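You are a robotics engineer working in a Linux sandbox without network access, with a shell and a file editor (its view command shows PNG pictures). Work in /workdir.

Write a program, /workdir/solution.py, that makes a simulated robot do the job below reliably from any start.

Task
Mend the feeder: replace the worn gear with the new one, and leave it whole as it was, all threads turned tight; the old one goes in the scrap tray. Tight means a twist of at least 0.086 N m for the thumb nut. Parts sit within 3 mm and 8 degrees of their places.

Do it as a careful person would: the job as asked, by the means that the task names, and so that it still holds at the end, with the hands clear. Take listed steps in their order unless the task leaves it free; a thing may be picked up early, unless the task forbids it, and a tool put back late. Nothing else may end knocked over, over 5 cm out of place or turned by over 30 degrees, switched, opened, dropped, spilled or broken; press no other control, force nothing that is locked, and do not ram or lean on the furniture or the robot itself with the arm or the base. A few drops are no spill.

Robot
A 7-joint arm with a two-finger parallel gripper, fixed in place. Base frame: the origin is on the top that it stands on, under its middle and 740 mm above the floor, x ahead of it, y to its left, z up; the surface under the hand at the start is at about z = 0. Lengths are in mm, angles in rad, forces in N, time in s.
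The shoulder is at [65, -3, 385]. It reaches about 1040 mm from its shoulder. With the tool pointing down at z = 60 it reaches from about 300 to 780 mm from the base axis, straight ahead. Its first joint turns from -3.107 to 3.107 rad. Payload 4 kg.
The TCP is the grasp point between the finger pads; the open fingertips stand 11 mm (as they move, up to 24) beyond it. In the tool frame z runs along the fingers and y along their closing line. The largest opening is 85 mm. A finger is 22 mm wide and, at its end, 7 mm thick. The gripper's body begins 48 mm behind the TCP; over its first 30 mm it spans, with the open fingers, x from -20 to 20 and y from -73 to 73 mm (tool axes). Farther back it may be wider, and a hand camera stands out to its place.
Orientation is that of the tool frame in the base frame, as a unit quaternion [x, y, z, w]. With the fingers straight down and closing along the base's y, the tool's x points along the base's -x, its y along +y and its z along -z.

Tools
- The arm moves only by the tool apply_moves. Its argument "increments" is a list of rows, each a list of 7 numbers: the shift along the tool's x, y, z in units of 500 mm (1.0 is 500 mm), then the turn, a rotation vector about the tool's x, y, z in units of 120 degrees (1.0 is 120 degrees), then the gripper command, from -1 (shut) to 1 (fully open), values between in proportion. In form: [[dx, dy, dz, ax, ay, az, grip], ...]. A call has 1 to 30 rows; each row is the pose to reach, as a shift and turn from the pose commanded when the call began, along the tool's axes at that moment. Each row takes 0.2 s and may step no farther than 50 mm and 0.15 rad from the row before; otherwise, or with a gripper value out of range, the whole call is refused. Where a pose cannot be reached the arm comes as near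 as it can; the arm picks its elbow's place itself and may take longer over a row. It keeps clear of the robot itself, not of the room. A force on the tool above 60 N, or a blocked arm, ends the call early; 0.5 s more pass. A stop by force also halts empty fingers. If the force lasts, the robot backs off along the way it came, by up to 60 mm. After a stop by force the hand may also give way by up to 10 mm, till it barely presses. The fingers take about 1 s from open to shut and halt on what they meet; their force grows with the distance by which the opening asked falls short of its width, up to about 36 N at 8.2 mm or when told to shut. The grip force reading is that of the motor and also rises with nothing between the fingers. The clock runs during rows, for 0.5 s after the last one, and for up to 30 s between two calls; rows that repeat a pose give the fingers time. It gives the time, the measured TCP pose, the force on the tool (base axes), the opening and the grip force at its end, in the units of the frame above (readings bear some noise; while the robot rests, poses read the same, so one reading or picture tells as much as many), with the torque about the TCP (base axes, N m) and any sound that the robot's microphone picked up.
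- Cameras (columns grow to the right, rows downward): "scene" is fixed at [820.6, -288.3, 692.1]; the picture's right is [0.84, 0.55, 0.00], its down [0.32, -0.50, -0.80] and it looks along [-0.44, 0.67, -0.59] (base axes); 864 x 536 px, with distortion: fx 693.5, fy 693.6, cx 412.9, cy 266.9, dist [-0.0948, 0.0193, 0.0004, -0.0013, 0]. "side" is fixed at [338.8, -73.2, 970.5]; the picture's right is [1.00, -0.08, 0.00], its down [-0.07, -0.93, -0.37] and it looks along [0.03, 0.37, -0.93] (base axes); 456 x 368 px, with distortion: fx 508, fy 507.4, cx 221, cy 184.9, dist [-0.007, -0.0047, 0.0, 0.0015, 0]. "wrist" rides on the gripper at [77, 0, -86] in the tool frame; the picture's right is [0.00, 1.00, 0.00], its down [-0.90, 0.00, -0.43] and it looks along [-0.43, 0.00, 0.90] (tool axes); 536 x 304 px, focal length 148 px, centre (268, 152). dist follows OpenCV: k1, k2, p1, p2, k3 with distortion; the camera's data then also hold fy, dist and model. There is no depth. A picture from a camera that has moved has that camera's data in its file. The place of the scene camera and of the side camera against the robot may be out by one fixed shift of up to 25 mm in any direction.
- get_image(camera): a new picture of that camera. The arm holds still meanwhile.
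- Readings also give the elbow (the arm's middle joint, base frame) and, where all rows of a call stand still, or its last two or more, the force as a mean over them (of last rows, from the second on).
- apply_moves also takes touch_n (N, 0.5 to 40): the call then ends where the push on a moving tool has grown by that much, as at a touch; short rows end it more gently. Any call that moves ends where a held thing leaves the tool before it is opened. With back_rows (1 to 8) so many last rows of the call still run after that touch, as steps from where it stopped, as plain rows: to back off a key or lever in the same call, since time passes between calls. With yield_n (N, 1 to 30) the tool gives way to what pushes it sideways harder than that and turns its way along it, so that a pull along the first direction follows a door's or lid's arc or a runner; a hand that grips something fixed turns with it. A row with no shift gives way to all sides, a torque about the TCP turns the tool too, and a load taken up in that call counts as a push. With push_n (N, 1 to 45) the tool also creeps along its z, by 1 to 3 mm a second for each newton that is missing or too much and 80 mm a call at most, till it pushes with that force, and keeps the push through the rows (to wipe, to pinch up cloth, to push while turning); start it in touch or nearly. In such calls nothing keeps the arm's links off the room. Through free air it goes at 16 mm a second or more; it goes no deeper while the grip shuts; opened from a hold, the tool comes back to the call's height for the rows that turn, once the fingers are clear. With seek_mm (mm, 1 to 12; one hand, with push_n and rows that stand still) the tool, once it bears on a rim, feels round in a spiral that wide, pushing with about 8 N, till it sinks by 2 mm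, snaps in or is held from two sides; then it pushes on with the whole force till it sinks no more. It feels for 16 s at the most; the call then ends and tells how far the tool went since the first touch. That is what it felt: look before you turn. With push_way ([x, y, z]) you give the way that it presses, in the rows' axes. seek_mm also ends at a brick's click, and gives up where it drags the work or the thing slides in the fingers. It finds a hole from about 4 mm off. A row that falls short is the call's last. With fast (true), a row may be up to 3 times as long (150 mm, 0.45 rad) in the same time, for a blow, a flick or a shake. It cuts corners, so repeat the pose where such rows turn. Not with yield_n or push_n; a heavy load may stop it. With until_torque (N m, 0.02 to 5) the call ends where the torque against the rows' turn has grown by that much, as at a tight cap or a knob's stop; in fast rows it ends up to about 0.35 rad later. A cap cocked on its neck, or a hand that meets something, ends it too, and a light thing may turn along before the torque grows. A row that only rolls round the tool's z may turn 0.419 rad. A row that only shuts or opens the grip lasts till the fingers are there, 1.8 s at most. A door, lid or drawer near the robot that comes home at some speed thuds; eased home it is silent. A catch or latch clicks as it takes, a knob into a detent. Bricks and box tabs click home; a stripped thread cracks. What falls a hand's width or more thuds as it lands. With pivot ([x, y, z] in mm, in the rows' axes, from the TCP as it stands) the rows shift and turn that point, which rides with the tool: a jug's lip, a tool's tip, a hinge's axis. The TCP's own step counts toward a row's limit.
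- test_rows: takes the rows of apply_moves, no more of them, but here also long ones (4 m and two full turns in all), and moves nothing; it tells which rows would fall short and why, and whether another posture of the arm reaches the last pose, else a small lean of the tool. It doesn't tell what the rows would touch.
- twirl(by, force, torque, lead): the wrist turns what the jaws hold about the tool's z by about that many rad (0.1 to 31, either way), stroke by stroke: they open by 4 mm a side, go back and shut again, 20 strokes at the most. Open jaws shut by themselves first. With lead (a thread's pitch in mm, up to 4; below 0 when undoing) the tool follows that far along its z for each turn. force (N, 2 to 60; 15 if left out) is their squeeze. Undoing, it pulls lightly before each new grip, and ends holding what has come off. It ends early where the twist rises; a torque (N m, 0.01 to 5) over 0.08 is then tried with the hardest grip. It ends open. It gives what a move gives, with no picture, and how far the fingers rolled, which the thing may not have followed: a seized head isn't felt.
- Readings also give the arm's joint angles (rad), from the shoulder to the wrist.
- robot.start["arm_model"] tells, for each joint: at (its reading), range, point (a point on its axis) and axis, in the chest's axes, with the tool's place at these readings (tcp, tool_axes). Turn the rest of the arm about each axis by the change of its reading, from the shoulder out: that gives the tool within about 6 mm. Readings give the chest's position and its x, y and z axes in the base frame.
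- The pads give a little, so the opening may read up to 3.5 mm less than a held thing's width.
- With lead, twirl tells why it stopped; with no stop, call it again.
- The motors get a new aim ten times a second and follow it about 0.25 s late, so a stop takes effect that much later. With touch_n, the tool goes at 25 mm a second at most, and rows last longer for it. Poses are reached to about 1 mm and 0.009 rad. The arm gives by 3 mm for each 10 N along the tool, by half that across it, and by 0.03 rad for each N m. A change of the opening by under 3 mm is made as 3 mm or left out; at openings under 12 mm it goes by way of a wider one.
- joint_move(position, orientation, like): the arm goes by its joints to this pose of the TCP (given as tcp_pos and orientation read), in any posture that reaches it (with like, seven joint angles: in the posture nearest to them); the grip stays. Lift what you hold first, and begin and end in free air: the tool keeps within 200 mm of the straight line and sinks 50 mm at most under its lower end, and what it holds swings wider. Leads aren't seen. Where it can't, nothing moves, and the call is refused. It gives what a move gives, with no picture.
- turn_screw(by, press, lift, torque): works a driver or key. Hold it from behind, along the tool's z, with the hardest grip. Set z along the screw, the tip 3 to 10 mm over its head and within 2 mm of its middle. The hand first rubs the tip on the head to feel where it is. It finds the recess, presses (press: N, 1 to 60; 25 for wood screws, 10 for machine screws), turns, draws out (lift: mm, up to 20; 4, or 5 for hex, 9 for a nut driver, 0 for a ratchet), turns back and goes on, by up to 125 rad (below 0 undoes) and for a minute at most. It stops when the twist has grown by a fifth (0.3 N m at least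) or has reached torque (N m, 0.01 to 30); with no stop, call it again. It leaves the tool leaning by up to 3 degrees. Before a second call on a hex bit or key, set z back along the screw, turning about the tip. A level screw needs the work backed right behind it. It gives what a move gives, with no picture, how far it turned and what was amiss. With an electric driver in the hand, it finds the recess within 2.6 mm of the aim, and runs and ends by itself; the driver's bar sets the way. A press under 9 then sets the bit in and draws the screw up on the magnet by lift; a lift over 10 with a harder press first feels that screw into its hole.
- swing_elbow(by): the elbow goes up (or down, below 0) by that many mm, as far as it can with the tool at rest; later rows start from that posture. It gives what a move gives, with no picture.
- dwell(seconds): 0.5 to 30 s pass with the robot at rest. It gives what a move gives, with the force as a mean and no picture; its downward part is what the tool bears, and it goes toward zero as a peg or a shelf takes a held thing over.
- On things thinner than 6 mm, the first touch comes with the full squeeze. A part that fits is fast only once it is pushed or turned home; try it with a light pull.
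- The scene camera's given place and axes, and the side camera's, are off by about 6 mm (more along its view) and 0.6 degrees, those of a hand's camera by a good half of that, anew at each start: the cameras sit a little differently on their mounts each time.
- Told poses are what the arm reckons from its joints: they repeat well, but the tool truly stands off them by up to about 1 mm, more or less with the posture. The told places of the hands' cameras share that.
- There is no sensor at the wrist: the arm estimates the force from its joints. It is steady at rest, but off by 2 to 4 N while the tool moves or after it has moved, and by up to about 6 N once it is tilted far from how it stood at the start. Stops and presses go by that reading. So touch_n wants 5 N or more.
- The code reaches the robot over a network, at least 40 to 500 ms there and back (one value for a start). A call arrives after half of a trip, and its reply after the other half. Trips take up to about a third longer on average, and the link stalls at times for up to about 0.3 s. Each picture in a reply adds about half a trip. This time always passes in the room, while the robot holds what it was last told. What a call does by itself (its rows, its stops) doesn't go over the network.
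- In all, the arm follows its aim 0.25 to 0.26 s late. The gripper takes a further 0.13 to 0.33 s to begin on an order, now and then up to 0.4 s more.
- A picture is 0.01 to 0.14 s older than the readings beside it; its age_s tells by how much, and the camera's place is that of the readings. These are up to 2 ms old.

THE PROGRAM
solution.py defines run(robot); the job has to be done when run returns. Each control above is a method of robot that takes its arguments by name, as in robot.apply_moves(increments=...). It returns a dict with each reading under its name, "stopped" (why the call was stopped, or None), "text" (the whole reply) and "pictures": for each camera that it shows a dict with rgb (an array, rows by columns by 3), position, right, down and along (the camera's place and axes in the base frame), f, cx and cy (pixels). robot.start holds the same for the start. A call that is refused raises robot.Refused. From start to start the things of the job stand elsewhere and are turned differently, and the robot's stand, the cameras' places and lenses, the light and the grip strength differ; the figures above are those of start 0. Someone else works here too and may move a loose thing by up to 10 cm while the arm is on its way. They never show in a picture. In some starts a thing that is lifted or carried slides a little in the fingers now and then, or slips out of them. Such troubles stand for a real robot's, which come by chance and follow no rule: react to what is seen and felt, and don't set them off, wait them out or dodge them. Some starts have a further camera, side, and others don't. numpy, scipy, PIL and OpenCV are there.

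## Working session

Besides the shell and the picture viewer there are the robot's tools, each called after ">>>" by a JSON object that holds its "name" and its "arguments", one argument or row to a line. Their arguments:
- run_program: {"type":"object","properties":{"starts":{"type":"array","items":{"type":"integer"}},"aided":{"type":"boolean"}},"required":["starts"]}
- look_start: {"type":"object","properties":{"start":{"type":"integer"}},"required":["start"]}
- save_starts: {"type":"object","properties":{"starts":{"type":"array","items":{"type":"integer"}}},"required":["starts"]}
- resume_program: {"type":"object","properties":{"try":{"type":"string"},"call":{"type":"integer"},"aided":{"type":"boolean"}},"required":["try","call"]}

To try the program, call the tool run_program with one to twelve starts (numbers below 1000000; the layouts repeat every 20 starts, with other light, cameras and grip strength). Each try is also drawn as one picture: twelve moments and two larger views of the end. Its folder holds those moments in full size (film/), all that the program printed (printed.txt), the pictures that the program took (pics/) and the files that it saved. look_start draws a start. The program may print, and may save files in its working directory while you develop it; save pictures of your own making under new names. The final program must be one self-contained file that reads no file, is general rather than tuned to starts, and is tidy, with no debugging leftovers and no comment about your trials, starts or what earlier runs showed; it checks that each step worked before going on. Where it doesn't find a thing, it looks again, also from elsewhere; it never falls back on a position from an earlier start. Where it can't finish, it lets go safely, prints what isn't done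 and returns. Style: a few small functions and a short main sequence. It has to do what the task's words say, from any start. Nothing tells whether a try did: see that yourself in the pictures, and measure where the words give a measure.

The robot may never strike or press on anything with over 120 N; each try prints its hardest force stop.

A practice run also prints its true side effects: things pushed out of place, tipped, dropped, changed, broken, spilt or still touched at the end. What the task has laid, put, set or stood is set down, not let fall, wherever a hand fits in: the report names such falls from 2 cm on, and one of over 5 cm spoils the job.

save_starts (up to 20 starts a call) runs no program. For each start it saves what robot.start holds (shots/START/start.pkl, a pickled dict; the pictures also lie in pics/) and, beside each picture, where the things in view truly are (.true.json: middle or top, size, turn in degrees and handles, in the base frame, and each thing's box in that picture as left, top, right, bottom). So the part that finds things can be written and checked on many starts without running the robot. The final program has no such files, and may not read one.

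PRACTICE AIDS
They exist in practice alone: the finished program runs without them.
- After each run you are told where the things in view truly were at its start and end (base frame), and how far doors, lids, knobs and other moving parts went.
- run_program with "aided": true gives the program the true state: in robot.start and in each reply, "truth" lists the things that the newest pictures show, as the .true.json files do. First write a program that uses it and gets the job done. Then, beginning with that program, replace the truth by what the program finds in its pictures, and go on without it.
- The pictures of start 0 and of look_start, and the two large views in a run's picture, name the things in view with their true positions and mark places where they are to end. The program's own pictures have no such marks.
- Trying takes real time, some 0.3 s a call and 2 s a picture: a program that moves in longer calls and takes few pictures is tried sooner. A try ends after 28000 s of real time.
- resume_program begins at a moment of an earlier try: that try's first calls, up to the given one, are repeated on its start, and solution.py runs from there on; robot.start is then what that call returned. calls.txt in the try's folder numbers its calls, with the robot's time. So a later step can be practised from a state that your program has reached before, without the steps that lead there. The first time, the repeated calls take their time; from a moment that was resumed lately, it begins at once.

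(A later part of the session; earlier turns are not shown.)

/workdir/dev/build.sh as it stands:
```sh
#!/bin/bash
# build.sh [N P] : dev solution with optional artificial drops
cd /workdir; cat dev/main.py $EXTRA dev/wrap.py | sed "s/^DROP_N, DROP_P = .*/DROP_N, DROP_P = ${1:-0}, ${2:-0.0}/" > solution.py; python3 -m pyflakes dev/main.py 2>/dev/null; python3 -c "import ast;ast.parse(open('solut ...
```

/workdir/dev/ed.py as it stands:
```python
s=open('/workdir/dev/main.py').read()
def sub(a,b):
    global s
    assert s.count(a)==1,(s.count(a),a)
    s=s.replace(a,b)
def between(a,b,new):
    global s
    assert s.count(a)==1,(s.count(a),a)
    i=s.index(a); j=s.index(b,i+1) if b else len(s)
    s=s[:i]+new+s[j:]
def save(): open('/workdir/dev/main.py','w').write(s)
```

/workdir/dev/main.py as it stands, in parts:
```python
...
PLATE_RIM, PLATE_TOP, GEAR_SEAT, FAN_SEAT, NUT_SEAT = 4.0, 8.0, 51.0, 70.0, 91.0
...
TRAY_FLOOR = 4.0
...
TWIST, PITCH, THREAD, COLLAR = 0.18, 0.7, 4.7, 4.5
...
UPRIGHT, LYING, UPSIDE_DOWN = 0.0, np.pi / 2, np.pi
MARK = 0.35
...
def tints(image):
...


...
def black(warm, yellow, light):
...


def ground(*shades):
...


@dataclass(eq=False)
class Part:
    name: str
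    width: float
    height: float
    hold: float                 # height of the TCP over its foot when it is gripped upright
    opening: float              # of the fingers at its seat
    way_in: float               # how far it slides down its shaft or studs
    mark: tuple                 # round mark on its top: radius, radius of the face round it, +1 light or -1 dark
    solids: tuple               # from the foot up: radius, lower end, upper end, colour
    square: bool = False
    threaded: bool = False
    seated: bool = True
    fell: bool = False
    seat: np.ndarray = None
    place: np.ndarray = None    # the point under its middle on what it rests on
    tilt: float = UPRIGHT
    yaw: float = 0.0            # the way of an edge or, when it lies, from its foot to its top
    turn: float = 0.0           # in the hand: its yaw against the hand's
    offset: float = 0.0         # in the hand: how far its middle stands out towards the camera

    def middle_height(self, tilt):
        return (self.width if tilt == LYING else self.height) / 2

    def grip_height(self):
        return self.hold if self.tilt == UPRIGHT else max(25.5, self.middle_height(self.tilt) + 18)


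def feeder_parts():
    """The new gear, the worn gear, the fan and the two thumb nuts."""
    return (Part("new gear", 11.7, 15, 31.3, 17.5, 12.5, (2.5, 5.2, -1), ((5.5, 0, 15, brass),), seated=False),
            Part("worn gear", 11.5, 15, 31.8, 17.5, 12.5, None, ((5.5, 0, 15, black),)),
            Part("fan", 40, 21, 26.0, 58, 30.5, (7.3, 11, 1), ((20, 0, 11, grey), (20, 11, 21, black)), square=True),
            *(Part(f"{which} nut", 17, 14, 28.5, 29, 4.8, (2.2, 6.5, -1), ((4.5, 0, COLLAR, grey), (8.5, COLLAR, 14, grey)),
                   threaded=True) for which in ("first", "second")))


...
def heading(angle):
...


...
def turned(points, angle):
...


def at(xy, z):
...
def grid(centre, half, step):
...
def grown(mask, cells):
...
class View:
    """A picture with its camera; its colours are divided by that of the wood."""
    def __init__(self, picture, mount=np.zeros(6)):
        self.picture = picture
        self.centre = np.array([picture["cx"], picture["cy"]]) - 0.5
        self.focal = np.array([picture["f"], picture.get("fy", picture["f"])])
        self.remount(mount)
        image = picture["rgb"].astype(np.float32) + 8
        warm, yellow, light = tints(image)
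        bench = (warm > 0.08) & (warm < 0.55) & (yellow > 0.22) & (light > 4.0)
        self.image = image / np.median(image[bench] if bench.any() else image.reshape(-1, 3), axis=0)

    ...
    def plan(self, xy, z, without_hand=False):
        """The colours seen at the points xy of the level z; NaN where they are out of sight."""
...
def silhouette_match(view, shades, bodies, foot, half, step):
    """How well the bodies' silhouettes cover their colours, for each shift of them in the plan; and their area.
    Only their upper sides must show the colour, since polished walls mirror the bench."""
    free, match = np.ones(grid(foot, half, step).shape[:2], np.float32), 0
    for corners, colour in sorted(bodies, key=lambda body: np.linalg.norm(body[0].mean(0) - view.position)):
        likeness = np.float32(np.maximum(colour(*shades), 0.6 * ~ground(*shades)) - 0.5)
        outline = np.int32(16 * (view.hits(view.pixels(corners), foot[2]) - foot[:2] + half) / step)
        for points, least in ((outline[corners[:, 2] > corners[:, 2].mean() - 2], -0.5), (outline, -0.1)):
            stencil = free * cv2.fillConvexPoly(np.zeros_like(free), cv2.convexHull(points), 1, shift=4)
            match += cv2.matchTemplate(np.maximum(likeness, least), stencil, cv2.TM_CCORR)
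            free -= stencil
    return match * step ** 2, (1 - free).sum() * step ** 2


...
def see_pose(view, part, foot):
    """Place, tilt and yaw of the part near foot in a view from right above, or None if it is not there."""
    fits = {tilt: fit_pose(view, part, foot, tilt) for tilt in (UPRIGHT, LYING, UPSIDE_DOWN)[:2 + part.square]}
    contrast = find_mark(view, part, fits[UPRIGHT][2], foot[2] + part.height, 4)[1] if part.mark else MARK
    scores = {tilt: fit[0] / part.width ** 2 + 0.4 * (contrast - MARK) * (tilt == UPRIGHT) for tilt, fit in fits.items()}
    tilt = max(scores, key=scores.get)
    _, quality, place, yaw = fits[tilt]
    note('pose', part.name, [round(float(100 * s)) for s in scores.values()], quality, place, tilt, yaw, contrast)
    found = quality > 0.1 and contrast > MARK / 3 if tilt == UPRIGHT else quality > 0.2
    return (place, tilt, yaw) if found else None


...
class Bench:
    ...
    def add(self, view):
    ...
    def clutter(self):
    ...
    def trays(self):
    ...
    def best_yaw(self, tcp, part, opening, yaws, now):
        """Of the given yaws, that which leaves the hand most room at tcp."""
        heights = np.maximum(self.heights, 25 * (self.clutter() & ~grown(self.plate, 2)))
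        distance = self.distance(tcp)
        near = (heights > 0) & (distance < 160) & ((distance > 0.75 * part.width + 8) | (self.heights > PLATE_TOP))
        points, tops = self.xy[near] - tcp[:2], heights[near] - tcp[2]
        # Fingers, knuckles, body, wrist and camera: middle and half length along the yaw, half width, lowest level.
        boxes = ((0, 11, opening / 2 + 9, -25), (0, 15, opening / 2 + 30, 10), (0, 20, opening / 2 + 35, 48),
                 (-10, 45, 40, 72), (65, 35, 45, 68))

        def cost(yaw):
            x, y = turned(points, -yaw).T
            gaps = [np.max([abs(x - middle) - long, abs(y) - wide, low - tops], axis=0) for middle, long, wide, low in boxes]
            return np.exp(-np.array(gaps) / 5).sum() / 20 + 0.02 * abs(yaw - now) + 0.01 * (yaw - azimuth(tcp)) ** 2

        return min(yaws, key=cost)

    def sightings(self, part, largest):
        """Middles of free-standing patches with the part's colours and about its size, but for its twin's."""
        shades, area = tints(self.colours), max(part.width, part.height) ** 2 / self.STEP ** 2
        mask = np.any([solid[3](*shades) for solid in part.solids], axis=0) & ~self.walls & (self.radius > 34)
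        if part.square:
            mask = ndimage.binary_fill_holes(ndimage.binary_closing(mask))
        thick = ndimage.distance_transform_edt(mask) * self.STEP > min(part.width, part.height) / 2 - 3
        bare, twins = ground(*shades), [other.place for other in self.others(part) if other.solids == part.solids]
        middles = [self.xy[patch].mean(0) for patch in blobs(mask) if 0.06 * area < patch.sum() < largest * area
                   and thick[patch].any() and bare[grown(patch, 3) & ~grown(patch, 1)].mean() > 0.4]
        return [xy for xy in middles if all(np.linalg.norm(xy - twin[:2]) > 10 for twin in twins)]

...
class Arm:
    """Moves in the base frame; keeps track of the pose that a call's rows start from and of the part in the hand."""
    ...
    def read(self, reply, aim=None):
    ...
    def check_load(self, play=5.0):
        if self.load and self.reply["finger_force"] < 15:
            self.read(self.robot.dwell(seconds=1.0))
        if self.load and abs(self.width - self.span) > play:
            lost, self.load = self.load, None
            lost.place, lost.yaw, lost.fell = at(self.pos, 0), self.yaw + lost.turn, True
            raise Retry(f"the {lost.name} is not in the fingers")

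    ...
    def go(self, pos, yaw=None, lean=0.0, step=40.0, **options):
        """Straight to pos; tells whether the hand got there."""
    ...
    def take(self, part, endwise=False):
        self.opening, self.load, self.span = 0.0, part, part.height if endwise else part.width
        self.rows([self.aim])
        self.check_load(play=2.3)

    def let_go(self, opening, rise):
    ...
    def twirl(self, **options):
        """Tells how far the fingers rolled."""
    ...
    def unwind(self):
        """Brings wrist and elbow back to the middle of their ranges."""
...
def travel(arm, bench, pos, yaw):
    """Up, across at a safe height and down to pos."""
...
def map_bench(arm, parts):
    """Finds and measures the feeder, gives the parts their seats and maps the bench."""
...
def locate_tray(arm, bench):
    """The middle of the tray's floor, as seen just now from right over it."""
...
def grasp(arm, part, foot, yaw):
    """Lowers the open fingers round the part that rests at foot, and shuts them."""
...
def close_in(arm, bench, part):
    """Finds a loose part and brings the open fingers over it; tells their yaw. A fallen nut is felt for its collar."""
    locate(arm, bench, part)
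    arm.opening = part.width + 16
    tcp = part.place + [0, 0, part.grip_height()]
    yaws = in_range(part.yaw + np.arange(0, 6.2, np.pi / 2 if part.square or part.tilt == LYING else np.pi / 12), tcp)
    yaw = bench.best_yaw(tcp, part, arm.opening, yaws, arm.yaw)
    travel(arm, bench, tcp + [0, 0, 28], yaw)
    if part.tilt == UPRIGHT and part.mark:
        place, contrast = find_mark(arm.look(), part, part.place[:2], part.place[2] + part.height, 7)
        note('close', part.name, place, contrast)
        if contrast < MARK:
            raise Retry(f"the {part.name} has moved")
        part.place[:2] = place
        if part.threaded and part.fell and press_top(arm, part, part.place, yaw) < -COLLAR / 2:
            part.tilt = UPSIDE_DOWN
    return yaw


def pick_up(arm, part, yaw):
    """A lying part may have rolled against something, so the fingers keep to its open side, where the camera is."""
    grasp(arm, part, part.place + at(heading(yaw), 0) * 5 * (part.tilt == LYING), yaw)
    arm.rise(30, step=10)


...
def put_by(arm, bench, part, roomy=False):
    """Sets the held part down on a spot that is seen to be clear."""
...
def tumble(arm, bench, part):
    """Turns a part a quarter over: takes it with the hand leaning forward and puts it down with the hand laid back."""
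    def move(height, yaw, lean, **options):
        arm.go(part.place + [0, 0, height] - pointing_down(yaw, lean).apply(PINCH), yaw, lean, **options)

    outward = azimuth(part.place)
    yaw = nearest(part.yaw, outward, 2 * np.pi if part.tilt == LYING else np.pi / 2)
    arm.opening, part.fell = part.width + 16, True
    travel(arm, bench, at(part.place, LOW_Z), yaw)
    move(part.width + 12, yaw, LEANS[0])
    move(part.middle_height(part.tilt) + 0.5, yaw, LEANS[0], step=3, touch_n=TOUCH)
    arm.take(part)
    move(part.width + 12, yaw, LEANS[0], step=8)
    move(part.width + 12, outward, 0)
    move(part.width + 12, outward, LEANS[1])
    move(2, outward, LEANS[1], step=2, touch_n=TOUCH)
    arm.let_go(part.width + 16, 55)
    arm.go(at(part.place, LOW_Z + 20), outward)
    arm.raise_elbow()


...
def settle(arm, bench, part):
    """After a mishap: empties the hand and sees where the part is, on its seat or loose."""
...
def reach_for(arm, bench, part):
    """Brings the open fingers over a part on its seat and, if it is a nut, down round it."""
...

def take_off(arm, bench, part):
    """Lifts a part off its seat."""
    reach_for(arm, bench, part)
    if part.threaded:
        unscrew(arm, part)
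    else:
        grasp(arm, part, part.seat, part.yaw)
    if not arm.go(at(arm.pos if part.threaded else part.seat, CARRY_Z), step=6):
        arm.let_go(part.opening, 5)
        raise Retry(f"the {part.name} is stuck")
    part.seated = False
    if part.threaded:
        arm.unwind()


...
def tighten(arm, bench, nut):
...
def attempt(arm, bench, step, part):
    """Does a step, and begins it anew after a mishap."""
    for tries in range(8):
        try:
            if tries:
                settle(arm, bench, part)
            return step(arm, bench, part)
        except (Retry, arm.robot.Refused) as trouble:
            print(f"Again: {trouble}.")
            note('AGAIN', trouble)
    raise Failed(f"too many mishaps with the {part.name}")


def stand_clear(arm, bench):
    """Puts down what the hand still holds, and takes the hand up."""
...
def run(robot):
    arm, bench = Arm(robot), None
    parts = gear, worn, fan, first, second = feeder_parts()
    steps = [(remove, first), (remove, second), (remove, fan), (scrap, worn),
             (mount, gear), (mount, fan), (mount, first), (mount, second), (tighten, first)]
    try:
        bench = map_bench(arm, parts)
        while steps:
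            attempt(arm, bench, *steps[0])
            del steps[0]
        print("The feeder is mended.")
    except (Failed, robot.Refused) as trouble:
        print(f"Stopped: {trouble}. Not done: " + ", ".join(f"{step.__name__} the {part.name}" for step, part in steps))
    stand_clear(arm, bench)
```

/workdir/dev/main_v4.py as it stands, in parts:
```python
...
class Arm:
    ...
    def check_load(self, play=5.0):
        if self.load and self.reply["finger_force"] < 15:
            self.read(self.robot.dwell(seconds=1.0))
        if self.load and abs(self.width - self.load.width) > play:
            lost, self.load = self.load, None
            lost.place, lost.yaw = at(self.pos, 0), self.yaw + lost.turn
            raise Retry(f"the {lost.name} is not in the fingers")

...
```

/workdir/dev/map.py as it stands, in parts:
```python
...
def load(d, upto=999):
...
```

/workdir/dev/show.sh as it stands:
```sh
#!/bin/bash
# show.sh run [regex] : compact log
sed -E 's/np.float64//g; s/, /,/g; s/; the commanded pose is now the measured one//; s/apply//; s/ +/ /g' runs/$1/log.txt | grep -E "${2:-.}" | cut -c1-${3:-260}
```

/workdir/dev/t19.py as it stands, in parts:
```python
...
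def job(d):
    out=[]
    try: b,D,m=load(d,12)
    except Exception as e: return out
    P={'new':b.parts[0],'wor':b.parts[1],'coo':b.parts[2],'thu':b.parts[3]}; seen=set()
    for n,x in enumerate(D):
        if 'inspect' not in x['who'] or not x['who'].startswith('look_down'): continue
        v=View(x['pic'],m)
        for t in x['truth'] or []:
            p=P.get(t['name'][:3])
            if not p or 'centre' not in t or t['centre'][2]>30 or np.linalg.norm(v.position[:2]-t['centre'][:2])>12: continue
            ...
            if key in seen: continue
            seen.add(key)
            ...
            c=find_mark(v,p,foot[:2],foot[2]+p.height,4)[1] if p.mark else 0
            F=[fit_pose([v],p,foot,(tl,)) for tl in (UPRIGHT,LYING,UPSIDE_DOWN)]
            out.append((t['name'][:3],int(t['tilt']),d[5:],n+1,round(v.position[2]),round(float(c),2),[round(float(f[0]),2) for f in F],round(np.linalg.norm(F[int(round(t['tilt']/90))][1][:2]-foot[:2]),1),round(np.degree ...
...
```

```bash
cd /workdir; python3 dev/sum.py runs/030_* | sed -E 's/<<(\w+ ?\w*) is not >>/!/g; s/DROP:/D:/g' | cut -c1-520; for s in 22 29; do dev/show.sh 030_start$s 'DROP|take<grasp<pick_up| grasp<pick_up|# pose worn|v0.*inspect' 400 | sed -E "s/\('(cool|new|thum)'[^)]*\) ?//g; s/ tl\[[^]]*\]//; s/ Tz[-0-9.]+//; s/ j3.*STOP/ STOP/; s/look_down<look_closely<//" | cut -c1-130 | head -13; done
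```

```text
20:  D:put_by ! |sec D:scrap ! |new=0.7>0.7(0.1) |fan D:mount ! |fan |fan=0.0>0.0(-0.5) |fir=3.7>-0.5 T37.4 |sec(-0.1)=4.5>-0.4 T37.9 T0.2
22:  REACH REACH REACH REACH D:scrap ! |wor[19,6]q0.20t0 |wor[20,9]q0.22t0 ! |wor[19,9]q0.21t0 |wor[20,12]q0.22t0 ! |wor[19,10]q0.20t0 |wor[22,11]q0.23t0 ! |wor[19,8]q0.20t0 |wor[21,10]q0.22t0 ! |wor[20,9]q0.21t0 |wor[19,7]q0.20t0 ! |wor[20,8]q0.22t0 |wor[21,12]q0.23t0 ! |wor[21,11]q0.22t0 |wor[20,11]q0.21t0 !
23:  |new=-0.2>-0.2(-0.1) |fan=0.0>-0.1(-0.8) |fir=-0.1>-0.1 T37.0 |sec=-0.3>-0.3 T37.9 T0.0
29:  D:scrap ! |wor[19,12]q0.20t0 |wor[21,12]q0.22t0 ! |wor[20,13]q0.22t0 |wor[20,13]q0.21t0 ! |wor[20,12]q0.21t0 |wor[20,13]q0.21t0 ! |wor[19,15]q0.21t0 |wor[20,16]q0.21t0 ! |wor[19,15]q0.21t0 |wor[19,10]q0.21t0 ! |wor |wor[27,23]q0.29t0 |new=1.5>1.3(0.1) |fan=1.2>1.1(-0.4) |fir=-0.5>-0.5 T37.4 |sec=-0.2>-0.3 T37.6 T0.0
31:  D:remove ! D:remove ! |fir[20,37]q0.43t90 D:look_closely ! |wor |wor D:look_closely ! |wor[21,23]q0.16t90 |wor[22,25]q0.17t90 <<worn gear was not found>> |wor[24,30]q0.20t90 |wor[23,30]q0.20t90 |new=-0.1>-0.1(0.5) |fan=0.3>0.3(-0.1) |fir[20,37]q0.43t90 |fir[21,39]q0.46t90 TUMBLE |fir(0.6)=-0.3>-0.3 T37.5 |sec <<second nut has moved>> |sec |sec=-0.4>-0.5 T38.2 T0.0
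32:  |new D:mount ! |new |new=0.4>0.4(-0.5) |fan <<fan has moved>> |fan |fan=0.2>0.2(-1.1) |fir=-0.6>-0.7 T37.5 |sec=-0.7>-0.7 T38.0 T1.2
33:  D:remove ! |fir D:remove ! c0.3 <<second nut was not found>> c0.2 <<second nut was not found>> c0.3 |sec[10,15]q0.17t90 |sec[9,13]q0.15t90 <<second nut was not found>> c0.3 |sec[8,14]q0.16t90 |sec[9,13]q0.15t90 <<second nut was not found>> c0.3 <<second nut was not found>> c0.3 |sec[9,14]q0.17t90 REACH REACH <<arm falls short>> c0.2 REACH REACH <<arm falls short>>
34:  D:remove ! |sec[21,37]q0.43t90 |new=0.3>0.3(-0.2) |fan <<fan has moved>> |fan[-66,-25]q-0.30t90 |fan |fan=20.4>0.4(-0.6) |fir=0.2>0.2 T37.6 |sec[21,36]q0.42t90 D:fetch ! |sec[11,30]q0.35t90 |sec[11,30]q0.36t90 |sec[15,34]q0.40t90 TUMBLE |sec(-0.2) SLIP ! c0.3 |sec[22,38]q0.45t90 |sec[22,35]q0.42t90 |sec[22,38]q0.43t90 TUMBLE UNFLIP |sec(0.0)=-0.1>-0.1 T37.7 T0.2
35:  D:remove ! D:remove ! |fir D:remove ! |sec |new=-0.8>-0.9(0.2) |fan=1.1>1.0(-0.5) |fir(-3.8) |fir(-3.6) TUMBLE |fir[17,37]q0.44t90 TUMBLE |fir(0.5) D:mount ! |fir |fir(0.4)=-0.6>-0.6 T37.4 |sec(0.5)=-0.9>-1.0 T37.6 T0.2
37:  D:remove ! c0.6 D:remove ! |fir[13,29]q0.34t90 |new D:mount ! |new |new <<new gear has moved>> |new |new D:mount ! |new[38,57]q0.40t90 |new[39,58]q0.41t90 |new[37,56]q0.39t90 TUMBLE |new=0.5>0.5(0.0) |fan SLIP ! |fan |fan=20.3>-0.2(-0.5) |fir[15,31]q0.36t90 |fir[16,32]q0.37t90 TUMBLE |fir(0.3)=-0.7>-0.7 T37.3 |sec=-0.4>-0.4 T37.9 T0.7
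 # DROP row 1 of 2 travel<set_down<scrap
107 v018 inspect ('worn',99,678,10,-42,90) ('scra',67,640,13,45,0)
109 v019 inspect ('worn',99,678,10,-42,90) ('scra',67,640,13,45,0)
 # pose worn gear [19,6] 0.203 [ 98.26 679.22 4. ] 0.0 0.0 0.35
111 v020 inspect ('worn',99,678,10,-42,90) ('scra',67,640,13,45,0)
 # pose worn gear [20,9] 0.22 [ 98.76 678.22 4. ] 0.0 0.0 0.35
114 8 grasp<pick_up<scrap t571 p[98.8,678.4,35.1] y135.1 F[0.3,1.5,-0.3] w28.1/0 j3 -0.4 j7 0.7 {'touch_n': 8.0} 
115 1 take<grasp<pick_up t577 p[98.8,678.2,35.3] y135.1 F[0.1,1.1,-0.7] w18.0/40 j3 -0.4 j7 0.7 
122 v021 inspect ('worn',98,677,10,-45,90) ('scra',66,639,13,45,0)
 # pose worn gear [19,9] 0.207 [ 98.26 677.72 4. ] 0.0 0.0 0.35
124 v022 inspect ('worn',98,677,10,-45,90) ('scra',66,639,13,45,0)
 # pose worn gear [20,12] 0.221 [ 98.76 676.72 4. ] 0.0 0.0 0.35
127 8 grasp<pick_up<scrap t591 p[98.7,677.0,37.1] y135.0 F[-0.1,-0.1,-2.0] w27.2/0 j3 -0.4 j7 0.7 {'touch_n': 8.0} 
 # DROP row 5 of 7 travel<set_down<scrap
 94 v016 inspect ('worn',729,-222,10,-149,90) ('scra',746,-244,13,-45,0)
 96 v017 inspect ('worn',729,-222,10,-149,90) ('scra',746,-244,13,-45,0)
 # pose worn gear [19,12] 0.205 [ 729.13 -223.02 4. ] 0.0 0.0 0.35
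 98 v018 inspect ('worn',729,-222,10,-149,90) ('scra',746,-244,13,-45,0)
 # pose worn gear [21,12] 0.222 [ 728.63 -222.02 4. ] 0.0 0.0 0.35
101 8 grasp<pick_up<scrap t571 p[728.9,-222.4,36.2] y45.2 F[-0.1,0.9,1.6] w28.0/0 j3 -0.1 j7 1.1 {'touch_n': 8.0} 
102 1 take<grasp<pick_up t573 p[728.0,-221.6,36.8] y44.9 F[-1.2,-0.4,4.6] w15.2/42 j3 -0.1 j7 1.1 
109 v019 inspect ('worn',728,-222,10,-132,90) ('scra',746,-244,13,-45,0)
 # pose worn gear [20,13] 0.217 [ 728.13 -222.02 4. ] 0.0 0.0 0.35
111 v020 inspect ('worn',728,-222,10,-132,90) ('scra',746,-244,13,-45,0)
 # pose worn gear [20,13] 0.214 [ 728.13 -222.02 4. ] 0.0 0.0 0.35
114 8 grasp<pick_up<scrap t594 p[727.5,-221.8,35.2] y-75.0 F[-0.2,0.4,1.4] w27.2/0 j3 0.3 j7 -0.9 {'touch_n': 8.0} 
```

View /workdir/runs/030_start29/film.png

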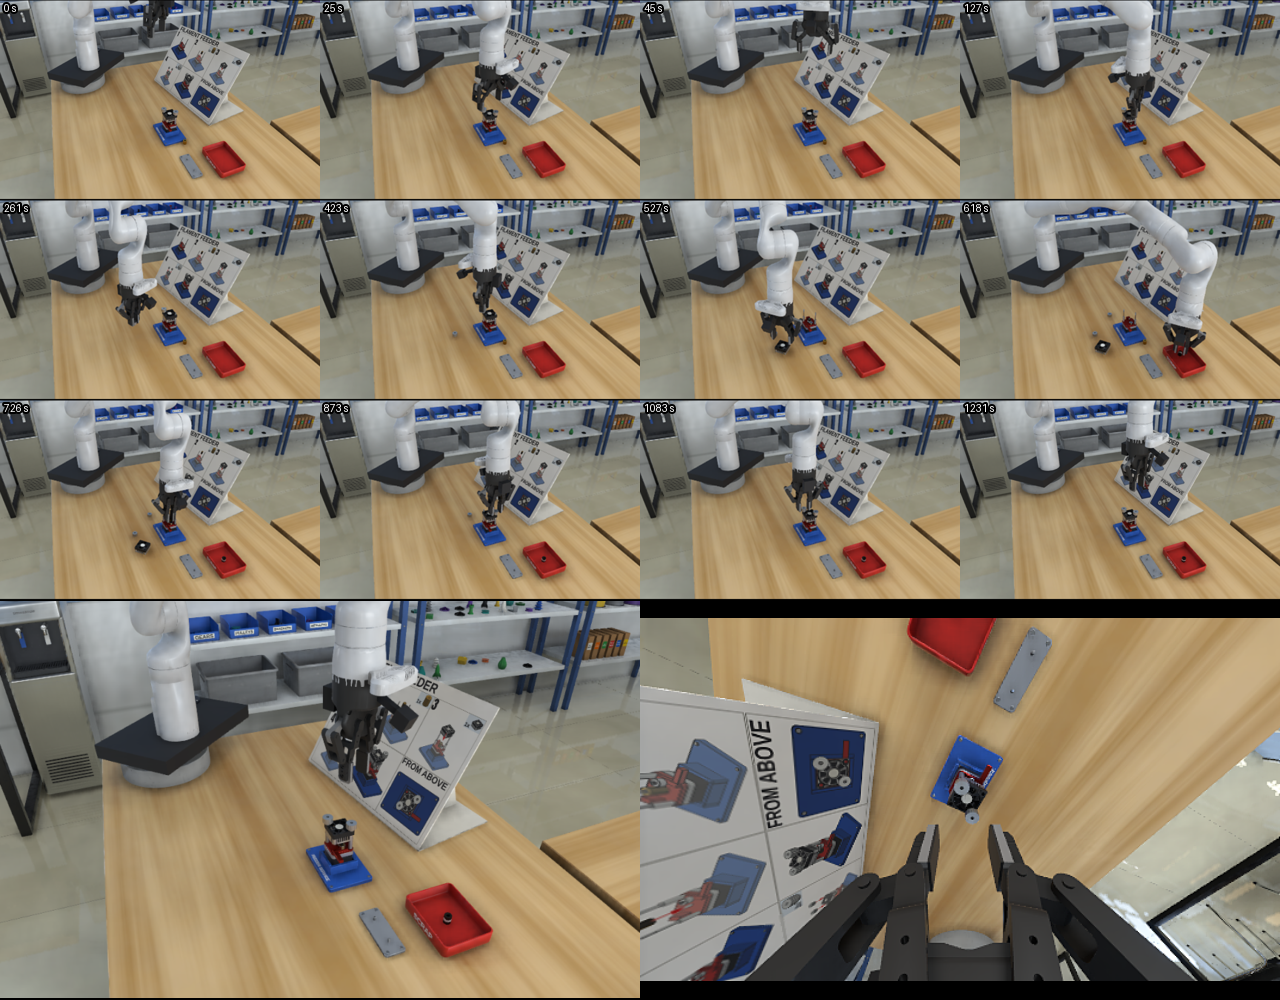

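```bash
cd /workdir && for s in 32 37 20 34 35; do echo $s $(dev/show.sh 030_start$s 'v0|v1' 400 | tail -2 | grep -oE "\('thum'[^)]*\)" | xargs); done; dev/show.sh 030_start32 'twirl|tighten' 330 | tail -4 | sed -E "s/ tl\[[^]]*\]//; s/ j3.*\{'by/ {'by/"; cat > dev/t20.py <<'EOF'
import sys; sys.path.insert(0,'dev')
from map import *
import main
tiles=[];t2=[]
def find(d,name):
    b,D,m=load(d,12); seen=set()
    for n,x in enumerate(D):
        if not x['who'].startswith('look_down'): continue
        v=View(x['pic'],m)
        for t in x['truth'] or []:
            if t['name'].startswith(name) and t['centre'][2]<30 and np.linalg.norm(v.position[:2]-t['centre'][:2])<12 and v.position[2]<240:
                key=(round(t['centre'][0]/9),round(t['centre'][1]/9),t['tilt'])
                if key not in seen: seen.add(key); yield v,t
for d in ('030_start22','030_start29','030_start31','029_start34','025_start13','025_start11','025_start6'):
    for v,t in list(find('runs/'+d,'worn'))[:2]:
        xy=grid(t['centre'],16,0.25); c=v.plan(xy,t['centre'][2]+2); sh=tints(c)
        r=np.linalg.norm(xy-t['centre'][:2],axis=2)
        print(d,t['tilt'],[np.percentile(s[r<4.5],[10,90]).round(2).tolist() for s in sh],'| bg',[np.median(s[r>11]).round(2) for s in sh])
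        tiles.append(np.clip(np.nan_to_num(c)*[230,190,130],0,255).astype(np.uint8)[...,::-1]); t2.append((np.dstack([black(*sh),ground(*sh),~ground(*sh)&~black(*sh)])*[255,90,255]).astype(np.uint8))
cv2.imwrite('/tmp/a.png',np.vstack([np.hstack(tiles),np.hstack(t2)]))
EOF
python3 dev/t20.py | sed 's/np.float32//g'
```

```text
32 (thum,524,-78,98,128,0) (thum,388,-129,7,84,0) (thum,524,-78,98,128,0) (thum,480,-78,98,-18,0)
37 (thum,376,215,98,168,0) (thum,424,92,7,-170,0) (thum,376,215,98,168,0) (thum,345,184,98,173,0)
20 (thum,476,315,98,-160,0) (thum,523,192,7,-161,0) (thum,476,315,98,-160,0) (thum,445,284,98,178,0)
34 (thum,326,265,98,-124,0) (thum,554,161,7,-92,0) (thum,326,265,98,-124,0) (thum,295,234,98,-83,0)
35 (thum,476,265,98,123,0) (thum,518,146,7,-164,0) (thum,476,265,98,123,0) (thum,445,234,98,-106,0)
219 twirl0 twirl<screw_down<tighten t1079 p[523.1,-78.4,119.1] y-103.0 F[0.5,-0.4,-1.0] Tz0.24 w27.5/0 {'by': 31,'lead': 0.7,'torque': 0.18} {'fingers rolled': 1.222,'strokes': 4} STOP the twist at the wrist rose to the torque asked for
220 1 let_go<screw_down<tighten t1080 p[523.1,-78.4,119.1] y-103.0 F[0.5,-0.3,-1.1] Tz0.24 w27.5/0 j3 0.5 j7 -1.1 
221 4 let_go<screw_down<tighten t1081 p[522.7,-78.0,150.2] y-103.0 F[1.2,-0.7,-1.3] Tz0.12 w27.5/0 j3 0.5 j7 -1.2 
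222 14 unwind<screw_down<tighten t1085 p[522.8,-79.1,149.9] y-8.5 F[1.8,-0.3,-1.5] Tz0.12 w27.5/0 j3 0.1 j7 0.1 
030_start22 90 [[-0.17, -0.01], [-0.36, -0.3], [-2.2, 0.22]] | bg [(1.05), (-0.24), (-1.46)]
030_start29 90 [[-0.16, -0.11], [-0.33, -0.28], [-1.53, 0.22]] | bg [(1.07), (-0.26), (-1.38)]
030_start31 0 [[-0.14, 0.07], [-0.25, 0.07], [-2.08, -1.14]] | bg [(0.02), (-0.01), (-0.38)]
030_start31 90 [[-0.21, -0.07], [-0.37, -0.12], [-2.27, 0.4]] | bg [(0.01), (0.0), (-0.3)]
029_start34 0 [[-0.15, 0.1], [-0.3, 0.25], [-2.04, -0.85]] | bg [(-0.0), (-0.01), (-0.11)]
029_start34 0 [[-0.02, 0.7], [-0.34, -0.17], [-2.7, -1.6]] | bg [(1.21), (-0.24), (-1.45)]
025_start13 0 [[0.04, 0.68], [-0.37, -0.25], [-2.34, -1.41]] | bg [(1.22), (-0.22), (-1.34)]
025_start11 0 [[0.05, 0.59], [-0.33, -0.24], [-2.38, -1.61]] | bg [(1.14), (-0.26), (-1.31)]
025_start6 0 [[-0.04, 0.83], [-0.39, -0.23], [-2.64, -1.37]] | bg [(1.21), (-0.25), (-1.31)]
```

View /tmp/a.png

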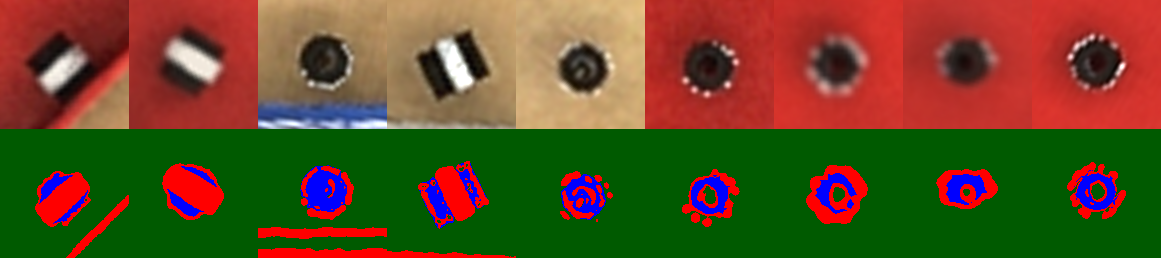

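```bash
cd /workdir && cat > /tmp/e.py <<'EOF'
import sys; sys.path.insert(0,'/workdir/dev')
from ed import *
sub('''@dataclass(eq=False)''','''def foreign(*shades):
    return ~ground(*shades)


@dataclass(eq=False)''')
sub('''None, ((5.5, 0, 15, black),)),''','''None,
                 ((5.5, 0, 4.5, black), (5.5, 4.5, 10.5, foreign), (5.5, 10.5, 15, black))),''')
sub('''0.6 * ~ground(*shades))''','''0.6 * foreign(*shades))''')
sub('''np.any([solid[3](*shades) for solid in part.solids], axis=0) & ~self.walls''','''(part.solids[0][3](*shades) | part.solids[-1][3](*shades)) & ~self.walls''')
sub('''else quality > 0.2
''','''else quality > 0.22
''')
save()
EOF
python3 /tmp/e.py; cat > dev/x8.py <<'EOF'


def run(robot):
    arm = Arm(robot)
    parts = gear, worn, fan, first, second = feeder_parts()
    bench = map_bench(arm, parts)
    def yaw(nut):
        arm.let_go(29, 0); arm.go(at(arm.pos, 150))
        T = [t for t in robot.get_image(camera="wrist")["truth"] if t["name"] == "thumb nut"]
        return min(T, key=lambda t: np.linalg.norm(np.array(t["centre"][:2]) - nut.seat[:2]))["yaw"]
    for nut in (first, second):
        reach_for(arm, bench, nut); y0 = yaw(nut); out = []
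        for k in range(2):
            reach_for(arm, bench, nut); arm.twirl(by=-6, lead=-PITCH); out.append(('loose', int((yaw(nut) - y0 + 180) % 360 - 180))); arm.unwind()
            for tq in (0.18, 0.18, 0.18) + (0.26, 0.26) * k:
                reach_for(arm, bench, nut); r = arm.twirl(by=31, lead=PITCH, torque=tq)
                out.append(int((yaw(nut) - y0 + 180) % 360 - 180)); arm.unwind()
        print(out)
    for p in (first, second, fan): attempt(arm, bench, remove, p)
    take_off(arm, bench, worn)
    tray = locate_tray(arm, bench)
    travel(arm, bench, at(tray, 110), arm.yaw)
    arm.let_go(30, 10)
    for p in (gear, fan, first, second): attempt(arm, bench, mount, p)
    stand_clear(arm, bench)
EOF
EXTRA=dev/x8.py dev/build.sh; sed -i 's/fit_pose(\[v\],p,foot,(tl,))/fit_pose(v,p,foot,tl)/' dev/t19.py; cat > dev/t21.py <<'EOF'
import sys; sys.path.insert(0,'dev')
from map import *
import main
main.note=lambda *a: print('   ',a[2],round(a[3],2),round(a[5]*57.3),round(a[6]*57.3)) if a[0]=='pose' else None
exec(open('dev/t20.py').read().split('for d in')[0])
for d in ('030_start22','030_start29','030_start31','029_start34','025_start13','025_start11'):
    for v,t in list(find('runs/'+d,'worn'))[:2]:
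        print(d,t['tilt'],t['yaw'],end=''); see_pose(v,feeder_parts()[1],at(t['centre'],t['foot_top_z'][0]))
EOF
python3 dev/t21.py
```

```text
030_start22 90 -42.0    [19, 22] 0.15 90 130
030_start29 90 -149.0    [19, 31] 0.21 90 50
030_start31 0 -5.0    [36, 29] 0.38 0 0
030_start31 90 64.0    [21, 44] 0.3 90 150
029_start34 0 0.0    [22, 11] 0.25 0 0
029_start34 0 -45.0    [16, 8] 0.18 0 0
025_start13 0 0.0    [19, 25] 0.17 90 120
025_start11 0 -75.0    [16, 11] 0.17 0 0
```

>>> {"name": "run_program", "arguments": {
  "starts": [40,43],
  "aided": true
}}

```text
start 40: the program ran to its end; ended at 1880 s after 353 calls; force stops 0; side effects: ex worn was dropped, not set down; picture: runs/031_start40/film.png
truly, at the start (base frame, mm): new gear middle [573.0, 242.0, 8.0], turned 66.0 degrees; cooling fan middle [460.0, 300.0, 81.0], turned 0.0 degrees; thumb nut middle [476.0, 315.0, 98.0], turned 0.0 degrees; thumb nut middle [445.0, 284.0, 98.0], turned 0.0 degrees; scrap tray top [625.0, 380.0, 4.0], turned 165.0 degrees
truly, at the end (base frame, mm): new gear middle [460.0, 300.0, 59.0], turned 5.0 degrees; cooling fan middle [460.0, 300.0, 80.0], turned 0.0 degrees; thumb nut middle [476.0, 315.0, 98.0], turned 50.0 degrees; thumb nut middle [445.0, 284.0, 98.0], turned -122.0 degrees; worn gear middle [625.0, 380.0, 12.0], turned 0.0 degrees; scrap tray top [625.0, 380.0, 4.0], turned 165.0 degrees; leaflet middle [252.0, 514.0, 133.0], turned -6.0 degrees; scrap tray middle [625.0, 380.0, 13.0], turned 165.0 degrees
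[('loose', -13), -12, -15, -19, ('loose', -39), -12, -19, -19, -22, -24]
[('loose', -11), -9, -19, -20, ('loose', -39), -7, -8, -17, -22, -25]

start 43: the program ran to its end; ended at 1838 s after 352 calls; force stops 0; side effects: none; picture: runs/031_start43/film.png
truly, at the start (base frame, mm): new gear middle [161.0, 439.0, 8.0], turned -26.0 degrees; cooling fan middle [148.0, 573.0, 81.0], turned 45.0 degrees; thumb nut middle [148.0, 595.0, 98.0], turned 45.0 degrees; thumb nut middle [148.0, 551.0, 98.0], turned 45.0 degrees; worn gear middle [148.0, 573.0, 59.0], turned 45.0 degrees; scrap tray top [320.0, 610.0, 4.0], turned -71.0 degrees; leaflet middle [-137.0, 580.0, 133.0], turned 31.0 degrees; scrap tray middle [320.0, 610.0, 13.0], turned -71.0 degrees
truly, at the end (base frame, mm): new gear middle [148.0, 572.0, 59.0], turned 0.0 degrees; cooling fan middle [148.0, 573.0, 80.0], turned 45.0 degrees; thumb nut middle [148.0, 595.0, 98.0], turned -57.0 degrees; thumb nut middle [148.0, 551.0, 98.0], turned -65.0 degrees; worn gear middle [319.0, 629.0, 10.0], turned -98.0 degrees; scrap tray top [320.0, 610.0, 4.0], turned -71.0 degrees; leaflet middle [-137.0, 580.0, 133.0], turned 31.0 degrees; scrap tray middle [320.0, 610.0, 13.0], turned -71.0 degrees
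[('loose', -16), -13, -19, -20, ('loose', -41), -7, -11, -19, -21, -27]
[('loose', -15), -13, -18, -19, ('loose', -42), -6, -9, -19, -21, -26]
```

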